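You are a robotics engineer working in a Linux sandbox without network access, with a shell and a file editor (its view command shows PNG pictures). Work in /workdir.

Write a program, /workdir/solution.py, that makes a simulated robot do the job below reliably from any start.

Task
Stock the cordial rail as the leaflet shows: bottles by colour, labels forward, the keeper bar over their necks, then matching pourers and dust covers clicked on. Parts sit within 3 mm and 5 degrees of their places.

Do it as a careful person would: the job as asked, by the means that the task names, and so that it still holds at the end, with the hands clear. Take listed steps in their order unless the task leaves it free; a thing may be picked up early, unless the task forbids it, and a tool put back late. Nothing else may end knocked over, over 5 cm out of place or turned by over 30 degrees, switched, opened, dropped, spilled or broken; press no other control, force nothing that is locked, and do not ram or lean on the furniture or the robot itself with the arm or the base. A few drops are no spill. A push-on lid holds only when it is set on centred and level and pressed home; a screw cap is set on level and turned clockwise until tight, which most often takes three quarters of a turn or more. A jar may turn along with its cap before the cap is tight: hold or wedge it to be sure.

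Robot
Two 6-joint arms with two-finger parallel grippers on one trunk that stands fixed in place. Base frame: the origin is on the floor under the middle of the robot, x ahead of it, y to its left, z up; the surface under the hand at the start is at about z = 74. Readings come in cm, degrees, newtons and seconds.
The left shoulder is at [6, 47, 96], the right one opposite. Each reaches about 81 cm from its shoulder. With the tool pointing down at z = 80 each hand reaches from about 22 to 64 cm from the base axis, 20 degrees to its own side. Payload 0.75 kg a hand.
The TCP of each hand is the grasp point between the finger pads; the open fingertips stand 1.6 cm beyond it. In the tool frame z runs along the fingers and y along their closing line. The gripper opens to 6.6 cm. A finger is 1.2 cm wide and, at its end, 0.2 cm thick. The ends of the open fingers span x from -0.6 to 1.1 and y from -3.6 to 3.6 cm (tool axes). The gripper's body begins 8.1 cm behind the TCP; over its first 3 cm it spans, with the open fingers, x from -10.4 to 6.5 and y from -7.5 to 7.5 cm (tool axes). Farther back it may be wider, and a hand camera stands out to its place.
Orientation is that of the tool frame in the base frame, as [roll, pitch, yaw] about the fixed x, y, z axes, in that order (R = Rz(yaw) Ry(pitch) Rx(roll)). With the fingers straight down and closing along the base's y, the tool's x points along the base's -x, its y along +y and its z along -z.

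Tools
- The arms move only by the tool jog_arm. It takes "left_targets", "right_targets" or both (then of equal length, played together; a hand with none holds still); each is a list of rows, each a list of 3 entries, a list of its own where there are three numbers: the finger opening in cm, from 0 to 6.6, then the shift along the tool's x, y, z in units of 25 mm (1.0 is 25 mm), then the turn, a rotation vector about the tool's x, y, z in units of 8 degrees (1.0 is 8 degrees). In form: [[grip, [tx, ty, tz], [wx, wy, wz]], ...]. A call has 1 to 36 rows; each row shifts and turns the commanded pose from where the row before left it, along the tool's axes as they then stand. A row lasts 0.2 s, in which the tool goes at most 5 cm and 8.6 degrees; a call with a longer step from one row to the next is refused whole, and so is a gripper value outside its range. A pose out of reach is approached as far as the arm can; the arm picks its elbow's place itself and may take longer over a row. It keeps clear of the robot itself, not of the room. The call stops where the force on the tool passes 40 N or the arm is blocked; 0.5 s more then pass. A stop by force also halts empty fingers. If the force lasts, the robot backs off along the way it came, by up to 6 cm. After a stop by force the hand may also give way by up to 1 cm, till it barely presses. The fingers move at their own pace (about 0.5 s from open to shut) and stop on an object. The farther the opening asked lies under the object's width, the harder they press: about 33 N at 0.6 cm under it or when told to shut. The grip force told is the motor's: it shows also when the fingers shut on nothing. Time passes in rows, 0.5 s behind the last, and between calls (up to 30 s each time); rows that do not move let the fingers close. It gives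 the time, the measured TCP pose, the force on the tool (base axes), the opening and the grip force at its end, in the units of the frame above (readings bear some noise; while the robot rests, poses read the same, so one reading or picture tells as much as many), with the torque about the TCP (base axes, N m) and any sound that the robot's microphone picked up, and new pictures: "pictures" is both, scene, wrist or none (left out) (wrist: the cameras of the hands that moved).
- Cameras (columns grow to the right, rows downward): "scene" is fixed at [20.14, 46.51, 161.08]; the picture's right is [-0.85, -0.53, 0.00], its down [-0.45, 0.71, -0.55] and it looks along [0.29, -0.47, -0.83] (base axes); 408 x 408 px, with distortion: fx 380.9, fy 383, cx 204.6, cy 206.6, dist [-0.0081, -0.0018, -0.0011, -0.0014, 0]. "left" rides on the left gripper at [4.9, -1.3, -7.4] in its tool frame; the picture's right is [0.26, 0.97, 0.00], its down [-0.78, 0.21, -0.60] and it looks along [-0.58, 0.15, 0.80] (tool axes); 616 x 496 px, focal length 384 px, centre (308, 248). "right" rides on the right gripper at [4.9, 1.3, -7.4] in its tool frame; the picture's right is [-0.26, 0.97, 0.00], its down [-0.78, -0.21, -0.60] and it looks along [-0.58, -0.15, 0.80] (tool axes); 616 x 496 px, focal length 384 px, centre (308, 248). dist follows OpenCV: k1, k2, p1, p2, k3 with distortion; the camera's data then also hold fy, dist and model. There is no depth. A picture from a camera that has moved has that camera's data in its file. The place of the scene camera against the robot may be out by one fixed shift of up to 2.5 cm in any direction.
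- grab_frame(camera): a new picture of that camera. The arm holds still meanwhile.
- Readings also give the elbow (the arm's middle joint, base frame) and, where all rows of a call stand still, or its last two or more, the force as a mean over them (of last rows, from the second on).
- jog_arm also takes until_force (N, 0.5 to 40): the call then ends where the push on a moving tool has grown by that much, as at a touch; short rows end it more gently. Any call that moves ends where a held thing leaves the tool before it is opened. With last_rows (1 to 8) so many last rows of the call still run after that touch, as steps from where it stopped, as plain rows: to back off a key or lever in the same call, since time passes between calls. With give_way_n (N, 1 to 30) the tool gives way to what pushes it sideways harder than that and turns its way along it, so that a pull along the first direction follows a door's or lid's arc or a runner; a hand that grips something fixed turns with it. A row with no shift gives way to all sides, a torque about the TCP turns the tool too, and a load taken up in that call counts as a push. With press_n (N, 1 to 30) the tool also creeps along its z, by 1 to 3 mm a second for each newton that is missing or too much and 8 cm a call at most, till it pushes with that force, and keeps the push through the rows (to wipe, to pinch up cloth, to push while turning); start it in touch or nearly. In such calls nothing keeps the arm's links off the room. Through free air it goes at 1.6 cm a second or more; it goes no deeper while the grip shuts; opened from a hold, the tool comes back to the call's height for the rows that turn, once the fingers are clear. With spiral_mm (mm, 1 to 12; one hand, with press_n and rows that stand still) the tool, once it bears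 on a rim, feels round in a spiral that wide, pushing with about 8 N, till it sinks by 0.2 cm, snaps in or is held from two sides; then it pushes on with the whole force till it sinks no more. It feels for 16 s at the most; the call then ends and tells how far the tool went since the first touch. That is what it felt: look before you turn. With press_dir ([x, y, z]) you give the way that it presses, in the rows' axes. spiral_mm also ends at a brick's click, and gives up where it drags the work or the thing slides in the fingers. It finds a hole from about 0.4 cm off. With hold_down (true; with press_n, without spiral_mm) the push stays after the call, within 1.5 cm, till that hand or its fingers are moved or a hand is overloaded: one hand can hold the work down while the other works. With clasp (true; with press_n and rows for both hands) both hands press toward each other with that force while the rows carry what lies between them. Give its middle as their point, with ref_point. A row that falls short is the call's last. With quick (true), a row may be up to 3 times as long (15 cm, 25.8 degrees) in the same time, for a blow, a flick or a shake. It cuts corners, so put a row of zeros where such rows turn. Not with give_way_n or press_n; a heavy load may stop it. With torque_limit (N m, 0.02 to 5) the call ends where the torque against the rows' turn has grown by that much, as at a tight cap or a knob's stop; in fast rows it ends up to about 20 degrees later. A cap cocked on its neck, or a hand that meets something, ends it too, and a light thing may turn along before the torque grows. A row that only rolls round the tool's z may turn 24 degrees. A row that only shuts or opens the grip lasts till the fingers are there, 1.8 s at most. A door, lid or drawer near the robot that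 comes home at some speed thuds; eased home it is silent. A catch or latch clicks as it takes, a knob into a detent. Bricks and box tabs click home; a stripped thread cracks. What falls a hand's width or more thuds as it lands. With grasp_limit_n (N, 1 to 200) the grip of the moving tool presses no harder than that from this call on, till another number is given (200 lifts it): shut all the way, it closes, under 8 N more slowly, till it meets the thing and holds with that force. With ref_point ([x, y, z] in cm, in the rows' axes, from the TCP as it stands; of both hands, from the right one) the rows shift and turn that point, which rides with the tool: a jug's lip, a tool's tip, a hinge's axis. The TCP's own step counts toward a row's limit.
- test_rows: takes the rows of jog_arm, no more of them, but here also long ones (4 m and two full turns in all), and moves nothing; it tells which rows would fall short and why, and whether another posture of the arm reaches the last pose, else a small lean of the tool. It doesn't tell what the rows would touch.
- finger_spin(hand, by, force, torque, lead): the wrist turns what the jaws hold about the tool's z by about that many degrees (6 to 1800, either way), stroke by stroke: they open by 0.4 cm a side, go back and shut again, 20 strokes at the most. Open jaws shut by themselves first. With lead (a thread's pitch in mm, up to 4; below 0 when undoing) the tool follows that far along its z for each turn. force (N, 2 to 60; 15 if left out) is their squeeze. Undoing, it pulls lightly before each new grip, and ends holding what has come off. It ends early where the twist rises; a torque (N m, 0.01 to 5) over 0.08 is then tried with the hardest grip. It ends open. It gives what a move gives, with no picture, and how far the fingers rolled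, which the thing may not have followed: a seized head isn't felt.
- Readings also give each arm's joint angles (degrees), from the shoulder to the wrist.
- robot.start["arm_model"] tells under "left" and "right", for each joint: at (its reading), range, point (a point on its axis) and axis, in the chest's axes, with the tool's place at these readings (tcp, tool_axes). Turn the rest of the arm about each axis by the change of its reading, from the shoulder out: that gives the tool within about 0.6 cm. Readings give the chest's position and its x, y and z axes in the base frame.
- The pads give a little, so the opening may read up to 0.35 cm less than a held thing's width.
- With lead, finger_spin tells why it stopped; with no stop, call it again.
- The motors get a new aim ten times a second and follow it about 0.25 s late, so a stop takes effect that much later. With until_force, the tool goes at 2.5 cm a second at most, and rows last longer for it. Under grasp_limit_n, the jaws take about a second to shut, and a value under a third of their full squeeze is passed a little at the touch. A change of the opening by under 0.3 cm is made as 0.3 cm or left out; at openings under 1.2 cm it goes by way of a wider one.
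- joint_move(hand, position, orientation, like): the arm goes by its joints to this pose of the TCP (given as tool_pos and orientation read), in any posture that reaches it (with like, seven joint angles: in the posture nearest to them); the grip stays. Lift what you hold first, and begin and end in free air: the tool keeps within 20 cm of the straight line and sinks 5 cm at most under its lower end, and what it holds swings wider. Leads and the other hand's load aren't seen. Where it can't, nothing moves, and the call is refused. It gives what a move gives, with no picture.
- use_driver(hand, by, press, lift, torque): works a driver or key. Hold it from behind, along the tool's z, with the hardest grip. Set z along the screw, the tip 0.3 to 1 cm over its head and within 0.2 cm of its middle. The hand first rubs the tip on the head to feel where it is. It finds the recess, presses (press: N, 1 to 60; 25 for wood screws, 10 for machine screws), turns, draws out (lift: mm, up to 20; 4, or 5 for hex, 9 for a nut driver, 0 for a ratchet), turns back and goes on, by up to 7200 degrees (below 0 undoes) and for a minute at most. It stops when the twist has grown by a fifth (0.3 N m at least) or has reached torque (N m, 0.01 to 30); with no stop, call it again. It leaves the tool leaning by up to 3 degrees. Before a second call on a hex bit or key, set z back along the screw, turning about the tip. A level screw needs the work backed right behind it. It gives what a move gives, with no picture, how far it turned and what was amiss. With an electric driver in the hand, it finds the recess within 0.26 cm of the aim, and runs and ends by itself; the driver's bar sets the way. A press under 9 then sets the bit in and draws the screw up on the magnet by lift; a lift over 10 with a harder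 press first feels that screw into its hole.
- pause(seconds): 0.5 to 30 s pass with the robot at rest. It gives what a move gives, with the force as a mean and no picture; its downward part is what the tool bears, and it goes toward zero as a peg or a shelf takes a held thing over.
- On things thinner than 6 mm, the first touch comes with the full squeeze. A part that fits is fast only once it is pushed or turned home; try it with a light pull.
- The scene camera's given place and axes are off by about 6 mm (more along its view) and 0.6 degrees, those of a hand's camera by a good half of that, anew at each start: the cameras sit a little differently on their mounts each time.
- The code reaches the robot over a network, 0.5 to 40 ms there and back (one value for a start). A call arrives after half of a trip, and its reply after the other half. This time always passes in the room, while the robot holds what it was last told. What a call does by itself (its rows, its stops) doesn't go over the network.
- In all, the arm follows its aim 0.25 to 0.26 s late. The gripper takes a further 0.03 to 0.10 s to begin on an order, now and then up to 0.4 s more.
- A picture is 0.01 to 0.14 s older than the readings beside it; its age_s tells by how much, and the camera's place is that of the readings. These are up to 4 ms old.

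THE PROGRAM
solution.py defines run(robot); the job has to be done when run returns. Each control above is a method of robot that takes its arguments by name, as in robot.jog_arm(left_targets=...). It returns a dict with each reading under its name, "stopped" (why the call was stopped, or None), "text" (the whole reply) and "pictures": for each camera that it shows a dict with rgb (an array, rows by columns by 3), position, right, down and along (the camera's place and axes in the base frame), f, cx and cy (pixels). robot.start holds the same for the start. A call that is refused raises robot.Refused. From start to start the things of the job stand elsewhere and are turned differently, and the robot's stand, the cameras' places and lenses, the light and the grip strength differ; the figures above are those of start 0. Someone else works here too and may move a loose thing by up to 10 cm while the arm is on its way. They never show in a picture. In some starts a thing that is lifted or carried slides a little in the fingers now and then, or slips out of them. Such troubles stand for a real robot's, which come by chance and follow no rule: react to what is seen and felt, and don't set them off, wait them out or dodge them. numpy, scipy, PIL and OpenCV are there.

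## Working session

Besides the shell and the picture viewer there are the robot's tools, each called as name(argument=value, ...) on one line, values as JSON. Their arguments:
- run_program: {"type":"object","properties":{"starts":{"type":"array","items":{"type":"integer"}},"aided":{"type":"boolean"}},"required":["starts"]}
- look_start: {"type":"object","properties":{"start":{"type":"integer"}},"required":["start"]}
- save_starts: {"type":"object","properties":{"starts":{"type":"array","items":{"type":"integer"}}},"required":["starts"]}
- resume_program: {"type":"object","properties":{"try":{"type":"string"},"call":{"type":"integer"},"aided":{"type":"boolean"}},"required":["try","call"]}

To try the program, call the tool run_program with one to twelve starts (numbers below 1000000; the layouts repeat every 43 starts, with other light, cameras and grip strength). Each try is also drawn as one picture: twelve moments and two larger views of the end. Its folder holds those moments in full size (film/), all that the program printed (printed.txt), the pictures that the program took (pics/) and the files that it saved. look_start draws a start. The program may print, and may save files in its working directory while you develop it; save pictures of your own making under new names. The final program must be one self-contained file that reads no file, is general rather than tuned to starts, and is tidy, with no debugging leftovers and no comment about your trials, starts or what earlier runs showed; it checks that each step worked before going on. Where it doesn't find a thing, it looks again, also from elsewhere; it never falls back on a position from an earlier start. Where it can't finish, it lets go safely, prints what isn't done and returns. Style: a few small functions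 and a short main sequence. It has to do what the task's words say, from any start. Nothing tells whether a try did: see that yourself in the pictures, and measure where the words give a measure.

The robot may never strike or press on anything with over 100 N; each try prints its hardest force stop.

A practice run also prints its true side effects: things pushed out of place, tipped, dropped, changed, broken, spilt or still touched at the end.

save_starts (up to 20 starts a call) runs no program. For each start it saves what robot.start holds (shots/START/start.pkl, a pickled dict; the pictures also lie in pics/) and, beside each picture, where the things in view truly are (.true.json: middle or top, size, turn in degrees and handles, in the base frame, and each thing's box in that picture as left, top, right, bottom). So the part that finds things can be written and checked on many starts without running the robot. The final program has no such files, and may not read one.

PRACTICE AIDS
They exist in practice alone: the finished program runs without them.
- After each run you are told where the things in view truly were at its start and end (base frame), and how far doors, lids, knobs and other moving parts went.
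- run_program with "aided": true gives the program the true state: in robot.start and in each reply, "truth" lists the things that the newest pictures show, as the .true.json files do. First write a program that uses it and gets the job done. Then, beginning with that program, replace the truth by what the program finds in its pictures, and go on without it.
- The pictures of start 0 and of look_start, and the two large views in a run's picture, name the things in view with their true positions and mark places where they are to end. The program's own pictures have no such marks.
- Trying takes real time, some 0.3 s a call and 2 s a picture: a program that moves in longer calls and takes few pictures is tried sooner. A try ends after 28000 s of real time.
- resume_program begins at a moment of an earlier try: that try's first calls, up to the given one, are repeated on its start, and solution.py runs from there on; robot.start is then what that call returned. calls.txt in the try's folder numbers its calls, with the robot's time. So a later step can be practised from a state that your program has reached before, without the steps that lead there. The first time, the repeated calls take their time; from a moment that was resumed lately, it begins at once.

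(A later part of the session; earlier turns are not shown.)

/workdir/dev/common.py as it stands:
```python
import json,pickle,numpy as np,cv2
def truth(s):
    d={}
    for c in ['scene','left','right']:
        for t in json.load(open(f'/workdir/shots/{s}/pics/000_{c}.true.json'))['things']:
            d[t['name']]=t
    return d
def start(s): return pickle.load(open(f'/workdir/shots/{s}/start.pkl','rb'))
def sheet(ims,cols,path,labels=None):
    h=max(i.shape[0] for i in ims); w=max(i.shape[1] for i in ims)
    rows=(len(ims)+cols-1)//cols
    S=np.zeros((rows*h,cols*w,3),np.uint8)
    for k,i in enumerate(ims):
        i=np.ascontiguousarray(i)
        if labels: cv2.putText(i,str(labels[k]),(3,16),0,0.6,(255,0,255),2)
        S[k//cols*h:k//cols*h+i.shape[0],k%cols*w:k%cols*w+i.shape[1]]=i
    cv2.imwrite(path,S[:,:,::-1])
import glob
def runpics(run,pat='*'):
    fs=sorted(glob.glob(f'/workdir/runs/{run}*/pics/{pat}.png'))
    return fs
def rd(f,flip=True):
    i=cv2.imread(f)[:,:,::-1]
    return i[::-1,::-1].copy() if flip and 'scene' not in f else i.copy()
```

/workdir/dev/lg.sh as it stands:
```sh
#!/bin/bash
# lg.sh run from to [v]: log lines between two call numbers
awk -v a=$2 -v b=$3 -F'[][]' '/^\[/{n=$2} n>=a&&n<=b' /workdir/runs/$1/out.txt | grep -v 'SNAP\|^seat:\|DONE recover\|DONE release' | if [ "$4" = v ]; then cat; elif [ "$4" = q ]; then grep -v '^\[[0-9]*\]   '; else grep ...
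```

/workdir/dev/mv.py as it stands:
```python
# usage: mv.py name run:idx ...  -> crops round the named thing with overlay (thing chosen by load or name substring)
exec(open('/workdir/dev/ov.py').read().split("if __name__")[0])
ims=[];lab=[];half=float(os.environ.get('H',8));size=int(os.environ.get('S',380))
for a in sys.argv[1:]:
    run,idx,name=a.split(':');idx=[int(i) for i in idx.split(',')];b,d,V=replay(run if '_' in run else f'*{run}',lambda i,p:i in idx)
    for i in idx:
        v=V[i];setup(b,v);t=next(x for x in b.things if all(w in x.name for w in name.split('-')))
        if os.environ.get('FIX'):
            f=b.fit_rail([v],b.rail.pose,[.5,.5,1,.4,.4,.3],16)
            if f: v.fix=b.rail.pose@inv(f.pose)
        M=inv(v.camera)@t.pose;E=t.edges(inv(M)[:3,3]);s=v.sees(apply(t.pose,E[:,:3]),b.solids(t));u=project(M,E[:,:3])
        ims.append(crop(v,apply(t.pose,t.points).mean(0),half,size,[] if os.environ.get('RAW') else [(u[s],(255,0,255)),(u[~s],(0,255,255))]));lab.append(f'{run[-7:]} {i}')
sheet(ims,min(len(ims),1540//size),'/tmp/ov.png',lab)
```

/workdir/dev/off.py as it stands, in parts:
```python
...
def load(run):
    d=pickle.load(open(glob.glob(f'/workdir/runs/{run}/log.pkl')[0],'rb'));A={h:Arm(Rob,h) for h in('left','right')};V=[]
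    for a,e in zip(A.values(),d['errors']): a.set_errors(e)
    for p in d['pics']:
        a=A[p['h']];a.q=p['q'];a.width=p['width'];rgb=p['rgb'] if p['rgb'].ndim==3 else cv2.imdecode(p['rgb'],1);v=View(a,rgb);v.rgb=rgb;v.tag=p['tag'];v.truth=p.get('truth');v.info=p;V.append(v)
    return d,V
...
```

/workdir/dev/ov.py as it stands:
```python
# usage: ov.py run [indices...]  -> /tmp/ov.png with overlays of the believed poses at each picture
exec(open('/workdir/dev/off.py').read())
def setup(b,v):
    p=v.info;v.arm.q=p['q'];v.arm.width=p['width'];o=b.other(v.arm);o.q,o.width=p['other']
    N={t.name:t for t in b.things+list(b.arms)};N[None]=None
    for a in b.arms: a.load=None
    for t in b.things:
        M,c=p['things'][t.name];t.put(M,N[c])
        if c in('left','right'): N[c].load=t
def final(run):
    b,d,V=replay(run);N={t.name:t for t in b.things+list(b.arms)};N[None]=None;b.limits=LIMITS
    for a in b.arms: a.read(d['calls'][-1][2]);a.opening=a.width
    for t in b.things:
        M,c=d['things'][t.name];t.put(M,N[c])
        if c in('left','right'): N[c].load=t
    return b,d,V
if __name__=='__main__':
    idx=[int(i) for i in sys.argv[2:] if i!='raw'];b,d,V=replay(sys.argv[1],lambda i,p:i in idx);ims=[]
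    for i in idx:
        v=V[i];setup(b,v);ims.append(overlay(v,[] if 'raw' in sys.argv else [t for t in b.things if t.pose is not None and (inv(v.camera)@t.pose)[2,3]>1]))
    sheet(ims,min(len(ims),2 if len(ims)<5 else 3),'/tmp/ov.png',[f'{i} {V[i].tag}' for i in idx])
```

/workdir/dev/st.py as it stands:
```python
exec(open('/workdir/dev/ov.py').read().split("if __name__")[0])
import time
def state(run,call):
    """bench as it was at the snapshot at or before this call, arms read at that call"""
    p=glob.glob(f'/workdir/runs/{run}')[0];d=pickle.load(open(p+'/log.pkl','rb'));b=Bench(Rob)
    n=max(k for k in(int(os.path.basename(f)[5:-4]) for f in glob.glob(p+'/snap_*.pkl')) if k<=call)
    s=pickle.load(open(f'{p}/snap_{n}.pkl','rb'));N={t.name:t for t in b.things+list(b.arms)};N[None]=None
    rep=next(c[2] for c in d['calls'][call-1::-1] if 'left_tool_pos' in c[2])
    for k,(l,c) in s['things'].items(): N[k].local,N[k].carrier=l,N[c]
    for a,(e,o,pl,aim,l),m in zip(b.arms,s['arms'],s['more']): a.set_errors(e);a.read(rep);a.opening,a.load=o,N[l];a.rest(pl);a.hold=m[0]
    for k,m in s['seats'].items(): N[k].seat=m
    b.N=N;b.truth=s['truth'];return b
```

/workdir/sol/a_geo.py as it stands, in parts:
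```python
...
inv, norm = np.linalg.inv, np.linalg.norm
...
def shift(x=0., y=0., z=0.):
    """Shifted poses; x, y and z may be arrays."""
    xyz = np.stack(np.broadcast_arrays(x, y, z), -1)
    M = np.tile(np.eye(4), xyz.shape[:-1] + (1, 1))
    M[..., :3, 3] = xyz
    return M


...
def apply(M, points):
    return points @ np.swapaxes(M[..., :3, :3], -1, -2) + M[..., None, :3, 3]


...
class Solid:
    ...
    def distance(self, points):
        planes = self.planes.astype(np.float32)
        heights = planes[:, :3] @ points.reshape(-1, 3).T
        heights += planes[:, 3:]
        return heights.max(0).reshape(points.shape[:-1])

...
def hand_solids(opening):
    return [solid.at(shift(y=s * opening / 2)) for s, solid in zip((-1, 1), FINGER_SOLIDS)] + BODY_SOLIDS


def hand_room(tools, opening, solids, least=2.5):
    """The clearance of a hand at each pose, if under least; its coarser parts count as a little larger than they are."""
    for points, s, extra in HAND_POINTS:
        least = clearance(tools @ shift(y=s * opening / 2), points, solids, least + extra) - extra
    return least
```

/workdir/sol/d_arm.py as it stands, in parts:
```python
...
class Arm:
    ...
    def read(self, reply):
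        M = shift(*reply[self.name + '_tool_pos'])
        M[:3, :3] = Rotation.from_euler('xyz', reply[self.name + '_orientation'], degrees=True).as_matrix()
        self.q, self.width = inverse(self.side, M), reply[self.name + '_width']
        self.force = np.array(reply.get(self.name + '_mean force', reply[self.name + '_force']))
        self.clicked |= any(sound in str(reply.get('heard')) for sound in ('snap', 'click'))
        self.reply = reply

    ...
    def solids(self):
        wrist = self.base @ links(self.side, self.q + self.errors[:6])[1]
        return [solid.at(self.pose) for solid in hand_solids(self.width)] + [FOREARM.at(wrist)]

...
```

```bash
cd /workdir; W=200 bash dev/lg.sh 038_start11 1035 1300 v | grep -v ' slide 1 ' | cut -c1-200 | head -90
```

```text
[1038] fit blue dust cover 24 0.6 turn [-0.13 -0.92 0.01] move [0.1 -0.23 0.02] pic 167
[1038] DONE pick blue dust cover [48.58 -27.1 80.31] yaw 104.7 tilt 1.6 truth ([48.6, -27.2, 80.4], -78.0, 1) t 1982
[1041] right line_up 2 moved [0.26 0.11 -0.42] F [12. 13. -1.] w 1.15 miss [-0.43 0.03 0.15] [0.09 -0.01 -0.41] seat [-0.43 0.03 0.15] [0.09 -0.03 3.99]
[1041] DONE carry blue dust cover [53.77 11.99 96.16] yaw -129.2 tilt 0.4 truth ([53.8, 11.7, 96.2], 48.0, 2) t 1991
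[1045] anchor 579 0.82 [0.26 0.02 0.24 0.02 0.1 -0.01] cam [58.85 24.92 101.9]
[1045] anchor 389 0.7 [-0.01 -0.46 0.55 0.09 0.02 -0.05] cam [42.86 24.96 102.27]
[1045] fit blue dust cover 84 0.76 turn [-1.52 1.13 -0.01] move [-0.16 0.01 0.2] pic 169
[1049] right line_up 4 moved [-0.04 -0.07 -0.46] F [-1. -1. 3.] w 1.15 miss [0.24 0.15 0.3] [-0.05 -0. -0.06] seat [0.24 0.15 0.3] [-0.06 0.01 3.74]
[1049] DONE aim blue dust cover [53.62 12.01 95.91] yaw -129.0 tilt 0.3 truth ([53.8, 11.7, 95.8], 48.0, 1) t 2009
[1062] right sink 13 moved [0.06 0.19 -2.48] F [7. 8. 8.] w 1.15 miss [1.17 -0.27 0.15] [0. 0.19 0.58] seat [1.17 -0.27 0.15] [0.01 0.25 1.27]
[1063] right wiggle 1 moved [-0.11 -0.22 -0.02] F [-4. -5. 3.] w 1.15 miss [0.57 -0.47 0.19] [-0.11 -0.03 0.56] seat [0.57 -0.47 0.19] [-0.09 0. 1.25]
[1064] right wiggle 1 moved [0.02 -0. 0.] F [-10. -11. 3.] w 1.15 miss [0.43 -0.33 0.06] [-0.09 -0.03 0.57] seat [0.43 -0.33 0.06] [-0.07 -0.01 1.25]
[1065] right wiggle 1 moved [-0.04 0.09 -0.02] F [-7. -8. 5.] w 1.15 miss [0.62 -0.39 0.16] [-0.13 0.06 0.54] seat [0.62 -0.39 0.16] [-0.11 0.09 1.23]
[1066] right wiggle 1 moved [-0.02 0.05 -0.] F [-9. -9. 3.] w 1.15 miss [0.6 -0.43 0.27] [-0.15 0.11 0.54] seat [0.6 -0.43 0.27] [-0.13 0.14 1.23]
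[1066] DONE insert blue dust cover [53.54 12.12 93.4] yaw -129.0 tilt 0.7 truth ([53.7, 11.8, 93.3], 48.0, 1) t 2060
[1075] right press 9 moved [-0.01 -0.02 -0.11] F [4. 6. 35.] w 1.15 miss [-0.01 0.13 0.37] [-0.15 0.09 0.43] seat [-0.01 0.13 0.37] [-0.16 0.09 1.11]
[1076] FAIL fasten the blue dust cover did not click
[1083] fit blue dust cover 31 0.76 turn [0.32 -1.21 -0.02] move [-0.03 -0.23 -0.12] pic 170
[1083] ROUTE blue dust cover 7.8 right w 1.44 0.0 2.44 tilt 59 cam under at [0.13 0.05 2.96] -> tilt 58 cam under at [0.13 0.05 2.96] cpu 0.7
[1087] right line_up 2 moved [0.29 -0.18 -0.76] F [13. 12. -1.] w 1.15 miss [-0.09 0.04 -0.38] [0.11 -0.12 -0.36] seat [-0.09 0.04 -0.38] [0.11 -0.12 4.04]
[1087] DONE carry blue dust cover [53.79 11.88 96.22] yaw -128.4 tilt 0.1 truth ([54.1, 11.8, 96.2], 48.0, 1) t 2103
[1091] anchor 558 0.84 [0.15 0.32 0.17 -0.23 0.02 -0.09] cam [59.29 23.7 103.06]
[1091] anchor 343 0.68 [-0.08 -0.26 0.24 0.02 -0.01 -0.08] cam [45.85 24.27 101.23]
[1091] fit blue dust cover 99 0.89 turn [-0.69 1.09 -0.] move [0.04 0.16 0.16] pic 172
[1097] right line_up 6 moved [-0.17 -0.02 -0.56] F [-2. -2. 2.] w 1.15 miss [-0.42 0.05 0.25] [0.03 0.06 -0.16] seat [-0.42 0.05 0.25] [0.03 0.04 3.64]
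[1097] DONE aim blue dust cover [53.71 12.05 95.81] yaw -127.7 tilt 0.4 truth ([53.9, 11.8, 95.6], 49.0, 0) t 2122
[1109] right sink 12 moved [0.05 0.29 -2.47] F [5. 5. 6.] w 1.15 miss [0.17 0.04 0.2] [0.08 0.34 0.25] seat [0.17 0.04 0.2] [0.08 0.35 1.17]
[1109] DONE insert blue dust cover [53.76 12.35 93.35] yaw -127.8 tilt 0.2 truth ([53.9, 12.1, 93.2], 49.0, 1) t 2138
[1119] right press 10 moved [-0.15 -0.28 -0.05] F [13. 15. 34.] w 1.15 miss [0.17 0.4 -0.06] [-0.07 0.06 0.2] seat [0.17 0.4 -0.06] [-0.09 0.07 1.12]
[1120] FAIL fasten the blue dust cover did not click
[1127] fit blue dust cover 32 0.8 turn [0.84 -1.15 -0.] move [-0.05 -0.19 -0.15] pic 173
[1127] ROUTE blue dust cover 7.1 right w 1.44 0.0 2.44 tilt 59 cam under at [0.09 0.04 2.95] -> tilt 58 cam under at [0.09 0.04 2.95] cpu 0.7
[1131] right line_up 2 moved [-0.03 -0.16 -0.73] F [12. 14. 0.] w 1.15 miss [-0.25 0.35 -0.77] [0.15 -0.15 -0.27] seat [-0.25 0.35 -0.77] [0.13 -0.17 4.13]
[1131] DONE carry blue dust cover [53.82 11.84 96.31] yaw -129.4 tilt 0.4 truth ([54.1, 11.8, 96.3], 47.0, 2) t 2182
[1135] anchor 549 0.87 [0.16 0.22 0.06 -0.21 0.03 -0.08] cam [61.48 23.33 102.55]
[1135] anchor 270 0.65 [-0.1 -0.22 0.4 0.02 -0.02 -0.03] cam [44.02 21.34 103.71]
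[1135] fit blue dust cover 86 0.86 turn [-1.04 0.96 0.] move [0.04 0.18 0.18] pic 175
[1141] right line_up 6 moved [-0.24 -0.02 -0.45] F [1. 1. 2.] w 1.15 miss [-0.25 -0.18 -0.27] [-0.01 0.05 0.07] seat [-0.25 -0.18 -0.27] [-0. 0.04 3.87]
[1141] DONE aim blue dust cover [53.67 12.05 96.04] yaw -128.9 tilt 0.3 truth ([53.9, 11.8, 95.8], 47.0, 0) t 2203
[1155] right sink 14 moved [-0.09 0.21 -2.51] F [2. 2. 7.] w 1.15 miss [1.04 -0.4 -0.11] [-0.1 0.27 0.91] seat [1.04 -0.4 -0.11] [-0.08 0.31 1.36]
[1156] right wiggle 1 moved [-0.05 -0.18 -0.06] F [-7. -9. 5.] w 1.15 miss [0.73 -0.15 -0.22] [-0.15 0.08 0.86] seat [0.73 -0.15 -0.22] [-0.14 0.12 1.3]
[1157] right wiggle 1 moved [0.01 0.01 0.01] F [-3. -4. 4.] w 1.15 miss [0.72 -0.14 -0.03] [-0.14 0.09 0.86] seat [0.72 -0.14 -0.03] [-0.13 0.13 1.31]
[1158] right wiggle 1 moved [-0.02 -0.01 0.] F [-7. -9. 5.] w 1.15 miss [0.65 -0.27 -0.08] [-0.16 0.08 0.87] seat [0.65 -0.27 -0.08] [-0.15 0.11 1.31]
[1159] right wiggle 1 moved [-0.01 -0.02 -0.] F [-9. -8. 5.] w 1.15 miss [0.95 -0.17 -0.24] [-0.17 0.06 0.87] seat [0.95 -0.17 -0.24] [-0.16 0.11 1.31]
[1159] DONE insert blue dust cover [53.51 12.08 93.49] yaw -128.8 tilt 1.0 truth ([53.7, 11.8, 93.3], 47.0, 1) t 2260
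[1168] right press 9 moved [0.06 0.01 -0.15] F [6. 8. 36.] w 1.15 miss [0.22 0.37 -0.12] [-0.12 0.07 0.71] seat [0.22 0.37 -0.12] [-0.13 0.08 1.15]
[1169] FAIL fasten the blue dust cover did not click
[1181] right line_up 4 moved [0.13 -0.24 -1.09] F [-0. -1. 3.] w 1.15 miss [-0.29 0.21 -0.1] [-0.02 -0.07 -0.08] 
[1187] right sink 6 moved [0.02 0.07 -0.85] F [-2. -2. 13.] w 1.15 miss [-0.21 -0.04 0.44] [-0. 0. 0.38] 
[1188] MOVED blue dust cover [39.2, -35.8, 75.7] [38.9, -37.1, 74.7] -138.0 142.0 93 [array([35.87, 42.04, 107.85]), array([38.69, -36.11, 76.45])]
[1189] right grip 1 moved [-0.04 0.02 0.01] F [1. 0. -1.] w 2.63 miss [0.12 0.16 -0.21] [-0.05 0.01 -0.] 
[1192] DONE put_down blue dust cover [39.08 -35.88 75.83] yaw 54.8 tilt 58.2 truth ([38.9, -37.1, 74.7], 142.0, 93) t 2315
[1194] right grip 1 moved [0.02 -0.05 0.05] F [0. 1. -2.] w 6.59 miss [0.1 -0.09 0.02] [0.02 -0.05 0.05] 
[1198] fit blue dust cover 151 0.97 turn [-106.8 -135.32 43.73] move [-0.21 -0.76 0.02] pic 177
[1198] fit blue dust cover 154 0.99 turn [0.13 -0.1 -0.] move [0.01 0.01 0.01] pic 177
[1198] fit blue dust cover 154 0.99 turn [0. -0. 0.] move [-0. 0. 0.] pic 177
[1198] DONE locate blue dust cover [38.84 -36.98 74.64] yaw 58.9 tilt 93.6 truth ([38.9, -37.1, 74.7], 142.0, 93) t 2325
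[1198] ROUTE blue dust cover 7.9 right w 1.56 3.16 2.76 tilt 27 cam over at [-0.86 0.03 -0.06] -> tilt 26 cam under at [-0. 0.11 3.78] PASSED cpu 1.3
[1199] right grip 1 moved [0.06 0. 0.02] F [-5. -2. 1.] w 3.18 miss [0.07 -0.08 -0.1] [0.06 0. 0.02] 
[1201] fit blue dust cover 77 0.99 turn [2.45 -1.79 0.01] move [-0.1 -0.13 -0.08] pic 178
[1205] right line_up 4 moved [-1.04 -0.88 -1.93] F [1. 1. 3.] w 3.18 miss [-0.04 -0.08 -0.22] [-0.05 -0.07 -0.01] 
[1206] fit blue dust cover 78 1.0 turn [0.44 -0.33 0.12] move [0.02 0.02 -0.02] pic 179
[1208] right line_up 2 moved [-0.16 -0.08 -0.61] F [1. 0. 3.] w 3.18 miss [0.06 0.18 -0.18] [-0.05 0.04 -0.06] 
[1210] right grip 1 moved [0.18 -0.16 -0.05] F [2. 2. 7.] w 1.37 miss [-0.14 -0.25 -0.26] [0.18 -0.09 0.11] 
[1216] fit blue dust cover 48 0.91 turn [-0.46 0.33 -0.45] move [0.07 0.01 0.29] pic 180
[1216] DONE pick blue dust cover [39.19 -37.03 78.28] yaw 55.4 tilt 97.2 truth ([39.3, -37.1, 78.3], 143.0, 93) t 2348
[1218] fit blue dust cover 51 0.89 turn [5.85 -6.8 -10.8] move [-0.34 -0.59 0.2] pic 181
[1219] left grip 1 moved [0.04 0.15 0.57] F [0. -0. -0.] w 2.66 miss [-0.09 -0.6 0.31] [0.04 0.15 0.57] 
[1221] fit blue dust cover NONE 14 0.22 pic 182
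[1221] FAIL hand_over the blue dust cover is not where it was
[1222] fit blue dust cover 51 0.91 turn [-0.33 -0.15 0.38] move [0. -0.01 0.03] pic 183
[1222] ROUTE blue dust cover 3.9 right w 1.56 0.0 2.76 tilt 59 cam under at [0.06 0.08 -0.14] -> tilt 29 cam under at [0.02 -0. 4.04] PASSED cpu 0.8
[1225] fit blue dust cover 51 0.89 turn [0.19 0.03 -0.04] move [-0.01 -0.04 0.01] pic 184
[1226] left grip 1 moved [0.08 0.02 0.13] F [-0. -1. -2.] w 2.66 miss [0. -0.2 0.] [0.08 0.02 0.13] 
[1228] fit blue dust cover 51 0.77 turn [-1.15 -0.86 1.17] move [0.17 0.07 -0.04] pic 185
[1232] left line_up 4 moved [-0.3 -1.64 -1.01] F [-7. 6. -3.] w 2.66 miss [-0.15 0. -0.01] [-0.04 0.08 -0.07] 
[1233] fit blue dust cover 49 0.74 turn [-0.36 -0.54 0.72] move [0.07 0.05 -0.1] pic 186
[1235] left line_up 2 moved [0.03 -0.6 -0.33] F [-7. 7. -3.] w 2.66 miss [-0.33 -0.04 -0.21] [0.02 -0.07 -0.] 
[1237] left grip 1 moved [0.03 -0.01 -0.01] F [-7. 7. -0.] w 1.15 miss [-0.07 0.42 0.05] [0.06 -0.05 0.08] 
[1239] right grip 1 moved [0. -0. -0.] F [1. -0. -1.] w 2.77 miss [-0.23 0.46 -0.16] [0.08 -0.11 -0.26] 
[1244] fit blue dust cover 51 0.84 turn [4.85 -0.42 0.13] move [-0.09 0.46 -0.4] pic 187
[1244] DONE hand_over blue dust cover [41.26 -4.19 109.28] yaw 96.7 tilt 30.9 truth ([41.4, -4.9, 109.4], 21.0, 18) t 2410
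[1247] left line_up 2 moved [0.08 0.23 -0.6] F [-0. 0. 3.] w 1.11 miss [0.18 -0.01 -0.11] [0.07 -0.01 0.1] seat [0.18 -0.01 -0.11] [0.07 0.01 4.5]
[1247] DONE carry blue dust cover [53.75 12. 96.67] yaw 159.3 tilt 0.2 truth ([54.2, 11.7, 96.4], 87.0, 14) t 2417
[1248] right grip 1 moved [0.03 -0.1 0.18] F [0. 1. -3.] w 6.55 miss [-0.18 -0.31 -0.03] [0.03 -0.1 0.18] 
[1252] anchor 176 0.73 [0.07 0.03 -0.64 -0.11 0.06 -0.18] cam [32.21 3.75 106.13]
[1252] anchor 484 0.61 [-0.19 0.02 0.52 -0.13 -0.07 -0.07] cam [60.62 -5.3 102.24]
[1252] fit blue dust cover 107 0.91 turn [5.59 13.97 -0.21] move [-0.2 0.31 -0.56] pic 189
[1252] FAIL aim the blue dust cover has slid in the fingers
[1259] fit blue dust cover 30 0.55 turn [-1.17 0.11 0.16] move [-0.22 -0.16 0.31] pic 190
```

```bash
cd /workdir; H=8 S=380 FIX=1 python3 dev/mv.py 038_start11:168,169,171,172:blue-cover; W=200 bash dev/lg.sh 038_start11 1049 1062 v | cut -c1-200; grep -h 'ROUTE blue dust' runs/038_start11/out.txt; W=200 bash dev/lg.sh 038_start11 1270 1297 v | cut -c1-200 | grep -v 'slide' 
```

```text
[1049] right line_up 4 moved [-0.04 -0.07 -0.46] F [-1. -1. 3.] w 1.15 miss [0.24 0.15 0.3] [-0.05 -0. -0.06] seat [0.24 0.15 0.3] [-0.06 0.01 3.74]
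[1049] DONE aim blue dust cover [53.62 12.01 95.91] yaw -129.0 tilt 0.3 truth ([53.8, 11.7, 95.8], 48.0, 1) t 2009
[1050] right slide 1 moved [-0.08 -0. -0.3] F [2. 2. 3.] w 1.15 miss [0.15 0.39 0.36] [-0.14 -0. -0.12] seat [0.15 0.39 0.36] [-0.16 0.01 3.44]
[1051] right slide 1 moved [0.03 0.04 -0.28] F [-0. 0. 1.] w 1.15 miss [0.07 0.44 0.37] [-0.11 0.04 -0.16] seat [0.07 0.44 0.37] [-0.13 0.04 3.16]
[1052] right slide 1 moved [0.01 -0.01 -0.37] F [1. -1. 2.] w 1.15 miss [-0.19 0.24 0.47] [-0.1 0.03 -0.29] seat [-0.19 0.24 0.47] [-0.11 0.02 2.79]
[1053] right slide 1 moved [0.09 -0.04 -0.19] F [3. 3. 2.] w 1.15 miss [-0.2 -0.18 0.29] [-0.01 -0.01 -0.24] seat [-0.2 -0.18 0.29] [0. -0.02 2.6]
[1054] right slide 1 moved [-0.07 -0.06 -0.46] F [-1. -3. 0.] w 1.15 miss [-0.26 0.1 0.26] [-0.08 -0.07 -0.46] seat [-0.26 0.1 0.26] [-0.09 -0.08 2.14]
[1055] right slide 1 moved [0.02 0.03 0.04] F [2. 2. 2.] w 1.15 miss [-0.17 0.05 0.26] [-0.06 -0.04 -0.18] seat [-0.17 0.05 0.26] [-0.06 -0.05 2.18]
[1056] right slide 1 moved [-0.01 0.05 -0.17] F [3. 2. 3.] w 1.15 miss [-0.03 0.08 0.24] [-0.07 0.01 -0.11] seat [-0.03 0.08 0.24] [-0.08 0.01 2.01]
[1057] right slide 1 moved [0. 0.01 -0.19] F [2. 2. 3.] w 1.15 miss [0.17 0.01 0.15] [-0.07 0.02 -0.06] seat [0.17 0.01 0.15] [-0.07 0.03 1.82]
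[1058] right slide 1 moved [0. 0.04 -0.34] F [1. 1. 2.] w 1.15 miss [0.03 0.16 0.13] [-0.07 0.06 -0.16] seat [0.03 0.16 0.13] [-0.08 0.06 1.48]
[1059] right slide 1 moved [-0.05 -0.01 -0.29] F [4. 4. 4.] w 1.15 miss [0.14 0.16 0.24] [-0.11 0.05 -0.21] seat [0.14 0.16 0.24] [-0.12 0.06 1.19]
[1060] right slide 1 moved [0.03 0.03 0.03] F [3. 3. 4.] w 1.15 miss [0.42 0.04 0.25] [-0.09 0.09 0.06] seat [0.42 0.04 0.25] [-0.09 0.11 1.22]
[1061] right slide 1 moved [0.04 0.04 0.02] F [4. 4. 6.] w 1.15 miss [0.67 -0.13 0.16] [-0.05 0.13 0.32] seat [0.67 -0.13 0.16] [-0.05 0.16 1.25]
[1062] right slide 1 moved [0.05 0.06 0.02] F [7. 8. 8.] w 1.15 miss [1.17 -0.27 0.15] [0. 0.19 0.58] seat [1.17 -0.27 0.15] [0.01 0.25 1.27]
[1062] right sink 13 moved [0.06 0.19 -2.48] F [7. 8. 8.] w 1.15 miss [1.17 -0.27 0.15] [0. 0.19 0.58] seat [1.17 -0.27 0.15] [0.01 0.25 1.27]
[1020] ROUTE blue dust cover 8.5 right w 1.44 3.04 2.44 tilt 57 cam under at [0.28 0.01 3.11] -> tilt 57 cam under at [0.28 0.01 3.11] cpu 1.2
[1083] ROUTE blue dust cover 7.8 right w 1.44 0.0 2.44 tilt 59 cam under at [0.13 0.05 2.96] -> tilt 58 cam under at [0.13 0.05 2.96] cpu 0.7
[1127] ROUTE blue dust cover 7.1 right w 1.44 0.0 2.44 tilt 59 cam under at [0.09 0.04 2.95] -> tilt 58 cam under at [0.09 0.04 2.95] cpu 0.7
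[1198] ROUTE blue dust cover 7.9 right w 1.56 3.16 2.76 tilt 27 cam over at [-0.86  0.03 -0.06] -> tilt 26 cam under at [-0.    0.11  3.78] PASSED cpu 1.3
[1222] ROUTE blue dust cover 3.9 right w 1.56 0.0 2.76 tilt 59 cam under at [ 0.06  0.08 -0.14] -> tilt 29 cam under at [ 0.02 -0.    4.04] PASSED cpu 0.8
[1259] ROUTE blue dust cover 1.5 left w 1.39 0.0 2.99 tilt 33 cam under at [ 0.38 -0.03  4.48] -> tilt 48 cam under at [ 0.38 -0.03  4.48] cpu 0.1
[1271] left line_up 4 moved [-0.31 -0.02 -1.13] F [1. -1. 2.] w 1.11 miss [-0.12 0.02 0.24] [-0.04 -0.02 -0.01] seat [-0.12 0.02 0.24] [-0.04 -0.03 3.79]
[1271] DONE aim blue dust cover [53.64 11.98 95.97] yaw 176.6 tilt 0.1 truth ([53.7, 11.8, 96.1], 105.0, 1) t 2462
[1286] left sink 15 moved [0.09 -0.03 -3.6] F [1. -0. 4.] w 1.11 miss [0.48 -0.12 0.1] [0.05 -0.06 -0.01] seat [0.48 -0.12 0.1] [0.06 -0.02 0.19]
[1286] DONE insert blue dust cover [53.73 11.97 92.37] yaw 176.5 tilt 0.5 truth ([53.8, 11.8, 92.4], 105.0, 0) t 2478
[1290] !! None ['heard: snap']
[1290] left press 4 moved [-0.02 0.11 -0.37] F [4. -2. 16.] w 1.11 miss [-0.07 0.14 -0.03] [0.03 0.06 -0.37] seat [-0.07 0.14 -0.03] [0.02 0.05 -0.17]
[1292] left grip 1 moved [0.06 0.01 0.12] F [-2. 3. 0.] w 3.0 miss [0.05 -0.32 0.26] [0.06 0.06 0.15] 
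[1295] DONE fasten blue dust cover [53.68 12. 92.18] yaw 176.4 tilt 0.0 truth ([53.8, 11.9, 92.1], 106.0, 0) t 2489
The rail is stocked.
[1297] END rail [46.07 6.65 81.12] yaw 35.1 tilt 0.0 truth ([46.2, 6.5, 81.1], 35.0, 0)
[1297] END board [45.29 -20.97 75.4] yaw 2.4 tilt 0.0 truth ([45.4, -21.1, 75.4], -87.0, 0)
[1297] END keeper bar [46.07 6.65 87.05] yaw 35.1 tilt 0.0 truth ([46.1, 6.5, 87.0], 35.0, 0)
[1297] END green bottle [38.46 1.31 81.9] yaw 35.1 tilt 0.0 truth ([38.5, 1.1, 81.8], 36.0, 0)
[1297] END red bottle [43.53 4.87 81.9] yaw 35.1 tilt 0.0 truth ([43.6, 4.6, 81.8], 33.0, 0)
[1297] END yellow bottle [48.61 8.44 81.9] yaw 35.1 tilt 0.0 truth ([48.7, 8.2, 81.8], 36.0, 0)
[1297] END blue bottle [53.68 12. 81.9] yaw 35.1 tilt 0.0 truth ([53.8, 11.9, 81.8], 34.0, 0)
[1297] END green pourer [38.46 1.31 90.35] yaw -46.5 tilt 0.0 truth ([38.5, 1.1, 90.3], -136.0, 0)
[1297] END red pourer [43.53 4.87 90.35] yaw -59.4 tilt 0.0 truth ([43.6, 4.6, 90.3], -149.0, 0)
[1297] END yellow pourer [48.61 8.44 90.35] yaw 93.5 tilt 0.0 truth ([48.7, 8.2, 90.3], -79.0, 0)
[1297] END blue pourer [53.68 12. 90.35] yaw 28.2 tilt 0.0 truth ([53.8, 11.9, 90.3], -67.0, 0)
[1297] END green dust cover [38.46 1.31 92.18] yaw -11.6 tilt 0.0 truth ([38.5, 1.1, 92.1], -151.0, 0)
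[1297] END red dust cover [43.53 4.87 92.18] yaw 113.1 tilt 0.0 truth ([43.6, 4.6, 92.1], 135.0, 0)
[1297] END yellow dust cover [48.61 8.44 92.18] yaw 36.6 tilt 0.0 truth ([48.7, 8.2, 92.1], 17.0, 0)
[1297] END blue dust cover [53.68 12. 92.18] yaw 176.4 tilt 0.0 truth ([53.8, 11.9, 92.1], 106.0, 0)
[1297] real 2492 cpu 160 pics 193
```

View /tmp/ov.png

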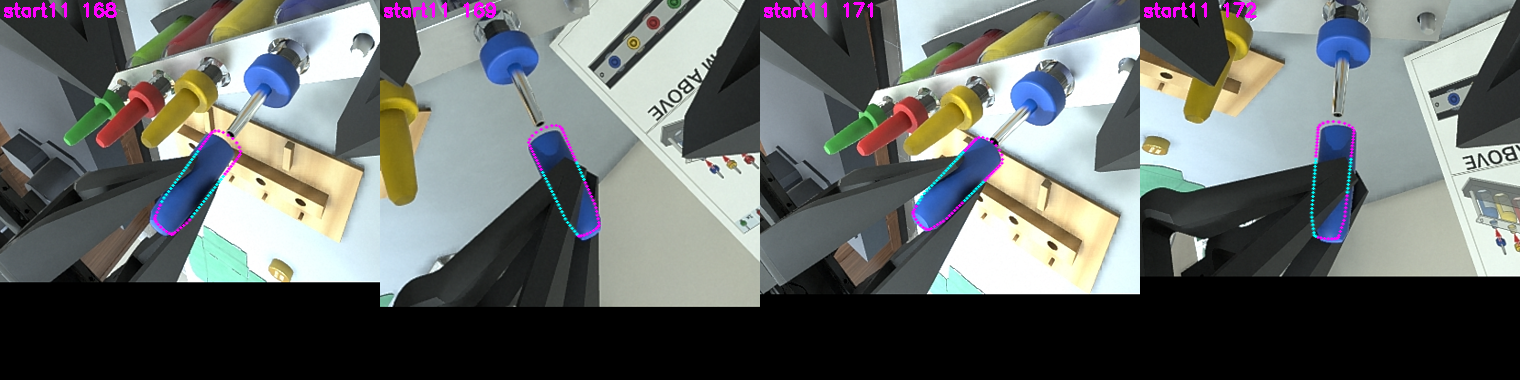

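```bash
cd /workdir; cat > /tmp/f.py <<'EOF'
exec(open('/workdir/dev/st.py').read())
b=state('038_start11',1066);a=b.right
for dz in (0,-1.2):
    T=shift(z=dz)@a.pose
    print('dz',dz,'model room',hand_room(T[None],1.44,b.solids(a.load)))
    for t in b.things:
        if t is a.load or t.pose is None: continue
        P=apply(inv(T)@t.pose,t.points);d=[s.distance(P).min() for s in hand_solids(1.3)]
        if min(d)<2: k=int(np.argmin(d));print('  ',t.name,np.round(d,2),P[hand_solids(1.3)[k].distance(P).argmin()])
EOF
python3 /tmp/f.py; cat dev/fing.py | head -30
```

```text
dz 0 model room [0.15]
   red pourer [ 4.33  3.33  3.83  1.38 12.13  4.83] [ 6.22  3.68 -9.47]
   yellow pourer [2.34 0.72 2.87 2.67 9.2  8.37] [ 3.2   1.93 -4.23]
   blue pourer [ 0.35  0.49  7.96  7.76 10.96 13.46] [ 0.4  -0.3   0.63]
   red dust cover [ 3.93  2.58  3.08  0.98 11.38  4.1 ] [ 6.14  3.28 -9.51]
   yellow dust cover [ 1.95 -0.06  2.33  2.13  8.45  7.83] [ 2.45  2.05 -4.45]
dz -1.2 model room [-0.]
   red pourer [ 4.31  2.29  2.8   1.18 11.1   3.86] [ 7.68  3.11 -7.59]
   yellow pourer [ 2.33 -0.44  2.27  2.07  8.16  7.77] [ 2.16  1.91 -4.84]
   blue pourer [ 0.34  0.51  7.36  7.16 10.36 12.86] [-0.64 -0.31  0.03]
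   red dust cover [ 3.92  2.02  2.05  0.97 10.35  3.13] [  5.1    3.27 -10.12]
   yellow dust cover [ 1.93 -1.04  1.72  1.7   7.42  7.22] [ 1.42  1.76 -5.05]
from trk import *
from common import *
def fmodel(g,w):
    xa,ya,xb,yb,zt,xb2,yb2,xa2,ya2,ya1=g;E=[]
    for s in(-1,1):
        f=lambda x,y,z:[x,s*(w/2+y),z]
        E.append(seg(f(xb,yb,zt),f(xb2,yb2,-3),[-.6,-s,0],30))
        E.append(seg(f(xa,ya,zt),f(xa2,ya2,-1),[1,s*.1,.5],20))
        E.append(seg(f(xa,ya1,zt),f(xb,yb,zt),[0,-s,0],8))
    X,Tn,O=[np.concatenate(e) for e in zip(*E)]
    return X,Tn,O
log=pickle.load(open(f'../runs/009_start1/log.pkl','rb'));l=[l for l in log if l.get('tag')=='finger'][0]
M=inv(camof(l['pic']))@mof(l['r'],'left')
def pp(x,y,z): return np.array([615,495])-proj(app(M,np.array([[x,y,z]])))[0]
def ld(p,a,b): t=(b-a)/np.linalg.norm(b-a);return t[0]*(p[1]-a[1])-t[1]*(p[0]-a[0])
def res(g):
    xa,ya,xb,yb,zt,xb2,yb2,xa2,ya2,ya1=g;r=[]
    B=lambda s,w:pp(xb,s*(w/2+yb),zt);A=lambda s,w:pp(xa,s*(w/2+ya),zt);B2=lambda s,w:pp(xb2,s*(w/2+yb2),-3);A2=lambda s,w:pp(xa2,s*(w/2+ya2),-1)
    r=np.r_[B(1,6.59)-[197,268],A(1,6.59)-[180,298],B(-1,6.59)-[437,324],A(-1,6.59)-[440,361],B(1,2)-[276,286],A(1,2)-[263,318],A(-1,2)-[345,337],
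      ld([147,0],B(1,6.59),B2(1,6.59)),ld([254,0],B(1,2),B2(1,2)),ld([604,0],B(-1,6.59),B2(-1,6.59)),ld([0,197],A(1,6.59),A2(1,6.59)),ld([48,177],A(1,2),A2(1,2)),ld([616,346],A(-1,6.59),A2(-1,6.59)),ld([548,288],A(-1,2),A2(-1,2)),ya1]
    return r
g=gn(res,np.array([.4,.1,-.4,0,1.6,-1.5,0,1.5,1.5,0]),its=10).x;print(g,res(g))
sets=[]
for run in('24','1','34'):
    log=pickle.load(open(f'../runs/009_start{run}/log.pkl','rb'))
    for h in SG: sets.append([(l['pic'],mof(l['r'],h),l['r'][h+'_width']) for l in log if l.get('tag')=='finger' and l['h']==h and l['r'][h+'_width']>2.5])
for s in range(46):
    st=start(s)
    for h in SG: sets.append([(st['pictures'][h],mof(st,h),st[h+'_width'])])
Ms=[inv(camof(S_[0][0]))@S_[0][1] for S_ in sets];xs=np.zeros((len(sets),7));sig=np.array([.2,.2,.2,.22,.22,.22,.2])
```

```bash
cd /workdir; for r in 15:89 16:1021 19:640 22:1125 23:904; do IFS=: read s n <<< $r; echo == $s; grep -h ROUTE runs/038_start$s/out.txt | awk -F'[][]' -v n=$n '$2<=n' | tail -1 | sed 's/  */ /g' | cut -c1-120; W=170 bash dev/lg.sh 038_start$s $((n-12)) $((n-3)) v | tail -6; done
```

```text
== 15
[70] ROUTE blue bottle 1.5 left w 2.0 3.6 3.6 tilt 31 cam under at [ 0.04 0.01 13.56] -> tilt 31 cam under at [ 0.04 0.0
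[77] left line_up 4 moved [0.43 -1.21 -1.76] F [2. 0. 3.] w 3.6 miss [-0.13 0.3 0.07] [0.02 -0.01 -0.09] 
[78] fit blue bottle 59 0.64 turn [0.15 0.08 -0.] move [0.02 -0.13 -0.13] pic 33
[82] left line_up 4 moved [0.08 -0.42 -0.58] F [0. 2. 3.] w 3.6 miss [-0.07 -0.02 -0.03] [-0. 0.05 -0.03] 
[83] left slide 1 moved [0.15 -1.14 -2.05] F [1. 1. 3.] w 3.6 miss [-0.07 0.16 -0.12] [-0.1 0.11 -0.02] 
[84] left grip 1 moved [0.1 -0.1 0.06] F [2. 1. 6.] w 2.52 miss [-0.32 -0.09 0.28] [0. 0.02 0.04] 
[86] left grip 1 moved [0.09 0.08 0.13] F [1. 0. 1.] w 3.66 miss [-0.02 -0.26 -0.02] [0.03 0.02 0.2] 
== 16
[1003] ROUTE blue dust cover 5.4 right w 1.46 3.06 3.06 tilt 7 cam over at [-0.98 0.1 2.02] -> tilt 89 cam under at [-0.
[1010] right line_up 4 moved [-0.15 0.42 -2.06] F [-4. -2. 2.] w 3.1 miss [-0.04 -0.14 -0.32] [0.09 0.07 0.02] 
[1011] fit blue dust cover 75 0.96 turn [-0.17 -2.43 -0.53] move [-0.13 0.02 -0.02] pic 156
[1015] right line_up 4 moved [-0.21 -0.02 -0.71] F [-5. -3. 2.] w 3.1 miss [0.11 0.03 -0.] [0.05 -0.05 0.03] 
[1016] right slide 1 moved [0.82 -0.14 -1.89] F [-7. -5. 10.] w 3.04 miss [0.15 -0.3 -0.42] [0.41 -0.38 0.48] 
[1018] right grip 1 moved [0.01 0.01 0.02] F [-3. -1. -1.] w 3.1 miss [0.03 0.29 -0.1] [-0.03 -0.02 -0.01] 
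== 19
[616] ROUTE yellow pourer 10.5 right w 0.51 1.51 1.71 tilt 28 cam under at [-0.85 0.22 5.42] -> tilt 68 cam over at [ 0.
[634] right line_up 10 moved [0.12 -0.2 -0.54] F [-9. -6. 2.] w 1.54 miss [-0.22 0.06 -0.01] [-0.02 -0.03 0.] 
[635] right slide 1 moved [1.14 -0.46 -1.52] F [-12. -6. 8.] w 1.47 miss [-0.03 -0.37 0.07] [0.18 0.2 0.58] 
[637] right grip 1 moved [0. 0. 0.] F [5. 2. -1.] w 1.5 miss [-0. -0.2 -0.01] [0.09 -0.02 -0.] 
== 22
[1108] ROUTE red dust cover 6.0 right w 1.56 2.56 2.76 tilt 28 cam over at [-0.76 0.48 -0.1 ] -> tilt 16 cam under at [ 
[1115] right line_up 4 moved [1.67 -0.01 -2.13] F [-11. -3. 2.] w 2.56 miss [-0. 0.04 0.23] [0.02 0.04 -0.01] 
[1116] fit red dust cover 66 0.87 turn [0.29 0.28 1.28] move [0.11 0. -0.02] pic 171
[1118] right line_up 2 moved [0.35 0. -0.57] F [-10. -4. 2.] w 2.56 miss [-0.07 -0.07 0.34] [-0.01 -0.01 -0.02] 
[1119] right slide 1 moved [0.87 0.49 -2.12] F [-13. -4. 2.] w 2.56 miss [-0.06 -0.07 0.36] [-0.07 0.04 0.03] 
[1120] right grip 1 moved [0.05 0.13 0.02] F [-11. -3. 2.] w 0.0 miss [-0.27 -0.04 0.37] [-0.02 0.18 0.04] 
[1122] right grip 1 moved [0.04 0.11 0.05] F [-2. -1. 0.] w 2.6 miss [0.16 -0.16 0.39] [0.1 0.1 0.24] 
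== 23
[885] ROUTE red dust cover 16.4 right w 1.46 1.96 2.66 tilt 24 cam over at [-0.91 0.03 1.14] -> tilt 50 cam under at [-0
[893] right line_up 4 moved [0.78 0.51 -2.09] F [-10. -4. 1.] w 1.99 miss [0.05 0.08 0.15] [0.05 -0.07 0.06] 
[894] fit red dust cover 65 0.98 turn [0.34 -0.31 -0.14] move [-0.03 -0.04 0.08] pic 142
[898] right line_up 4 moved [0.07 0.23 -0.45] F [-12. -6. 1.] w 1.99 miss [-0.26 0.02 0.03] [0. 0.06 0.07] 
[899] right slide 1 moved [0.95 0.26 -1.74] F [-14. -6. 6.] w 1.97 miss [-0.19 -0.37 -0.2] [0.31 -0.32 0.55] 
[901] right grip 1 moved [0.01 0.01 0.03] F [-7. -2. -0.] w 1.99 miss [-0. 0.14 -0.02] [0.05 0.02 0.03] 
```

```bash
cd /workdir; W=170 bash dev/lg.sh 038_start12 800 850 | tail -22; echo; W=170 bash dev/lg.sh 038_start19 641 690 | head -16; cat > /tmp/d.py <<'EOF'
exec(open('/workdir/dev/off.py').read())
for s,ns in ((14,[588]),(21,[1043,1046,1049])):
  d=pickle.load(open(f'/workdir/runs/038_start{s}/log.pkl','rb'))
  for n in ns:
    r=d['calls'][n-1][2];print(s,n,r['right_joint angles'],r['right_tool_pos'],r['right_orientation'],[v for k,v in r.items() if 'reach' in k])
EOF
python3 /tmp/d.py
```

```text
[805] DONE locate green dust cover [38.69 -27.97 76.81] yaw -54.8 tilt 1.1 truth ([39.0, -27.5, 76.9], -89.0, 0) t 1635
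[805] ROUTE green dust cover 13.6 right w 1.36 2.96 2.56 tilt 32 cam over at [0.21 0.75 4.05] -> tilt 68 cam over at [-0.26 -1.1 1.62] PASSED cpu 1.1
[827] fit green dust cover 15 1.0 turn [-0.68 1.33 0.09] move [-0.18 -0.19 -0.49] pic 130
[827] DONE pick green dust cover [38.71 -28.13 80.03] yaw -54.3 tilt 2.0 truth ([39.1, -27.5, 80.5], -89.0, 0) t 1663
[829] fit green dust cover 17 0.81 turn [0.33 2.51 3.22] move [-0. -0.03 -0.65] pic 131
[832] fit green dust cover NONE 0 0.0 pic 132
[832] FAIL hand_over the green dust cover is not where it was
[833] fit green dust cover NONE 15 0.75 pic 133
[833] ROUTE green dust cover 6.1 right w 1.36 0.0 2.56 tilt 51 cam under at [-0.44 0.7 4.74] -> tilt 87 cam over at [0.52 0.02 1.51] PASSED cpu 0.7
[839] fit green dust cover NONE 14 0.23 pic 135
[839] FAIL hand_over the green dust cover is not where it was
[840] ROUTE green dust cover 6.2 right w 1.36 0.0 2.56 tilt 65 cam over at [-0.48 0.6 4.72] -> tilt 82 cam over at [-0.29 -0.91 1.29] PASSED cpu 0.8
[843] fit green dust cover NONE 12 0.92 pic 137
[846] fit green dust cover NONE 3 0.04 pic 138
[846] FAIL hand_over the green dust cover is not where it was

[645] DONE locate yellow pourer [60.81 -24.85 76.13] yaw 172.2 tilt 92.5 truth ([60.9, -24.6, 76.1], 62.0, 93) t 1333
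[645] ROUTE yellow pourer 8.4 right w 0.51 1.51 1.71 tilt 19 cam over at [-0.75 -0.21 5.08] -> tilt 77 cam over at [0.61 0.23 2.07] PASSED cpu 1.3
[648] fit yellow pourer NONE 32 0.52 pic 112
[648] FAIL pick the yellow pourer is not where it was
[653] fit yellow pourer NONE 117 0.54 pic 114
[653] DONE locate yellow pourer [60.71 -24.89 76.18] yaw 171.9 tilt 93.3 truth ([60.9, -24.6, 76.1], 62.0, 93) t 1352
[653] ROUTE yellow pourer 10.4 right w 0.52 2.12 1.72 tilt 21 cam over at [-0.86 0.08 4.63] -> tilt 64 cam over at [1.02 -0.03 2.41] PASSED cpu 1.4
[656] fit yellow pourer 64 0.63 turn [0.16 1.66 -2.36] move [0.02 0.18 -0.19] pic 115
[661] fit yellow pourer NONE 51 0.53 pic 116
[661] FAIL pick the yellow pourer is not where it was
[672] DONE locate blue pourer [49.3 -22.65 78.25] yaw 4.8 tilt 1.1 truth ([49.5, -22.4, 78.3], -85.0, 0) t 1381
[672] ROUTE blue pourer 4.8 right w 2.72 4.32 4.32 tilt 43 cam under at [0.16 -0.49 3.56] -> tilt 42 cam under at [0.16 -0.49 3.56] cpu 1.4
[675] fit blue pourer 80 0.93 turn [-0.99 0.29 0.01] move [0.12 0.01 0.] pic 119
[688] DONE pick blue pourer [49.36 -22.58 81.8] yaw 5.1 tilt 1.2 truth ([49.4, -22.3, 81.8], -84.0, 0) t 1406
14 588 [69.0, 34.2, 0.0, 101.0, -35.5, 70.4, -36.4] [29.36, -16.54, 80.62] [-176.5, -38.7, -55.9] ["row 29 (row 29: the arm would meet the robot's body; short by 0.0 cm and 3.0 degrees)"]
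21 1043 [73.4, 49.8, 0.0, 78.6, -53.4, 65.9, -92.5] [34.25, -3.34, 78.59] [149.4, -37.7, 26.0] ["row 1 (row 1: the arm would meet the robot's body; short by 0.4 cm and 0.0 degrees)"]
21 1046 [73.5, 49.7, 0.0, 78.6, -53.4, 65.9, -92.5] [34.23, -3.33, 78.63] [149.4, -37.8, 26.0] ["row 1 (row 1: the arm would meet the robot's body; short by 0.8 cm and 0.0 degrees)"]
21 1049 [73.5, 49.7, 0.0, 78.7, -53.4, 65.9, -92.5] [34.2, -3.31, 78.71] [149.5, -37.8, 26.0] ["row 1 (row 1: the arm would meet the robot's body; short by 1.1 cm and 0.0 degrees)"]
```

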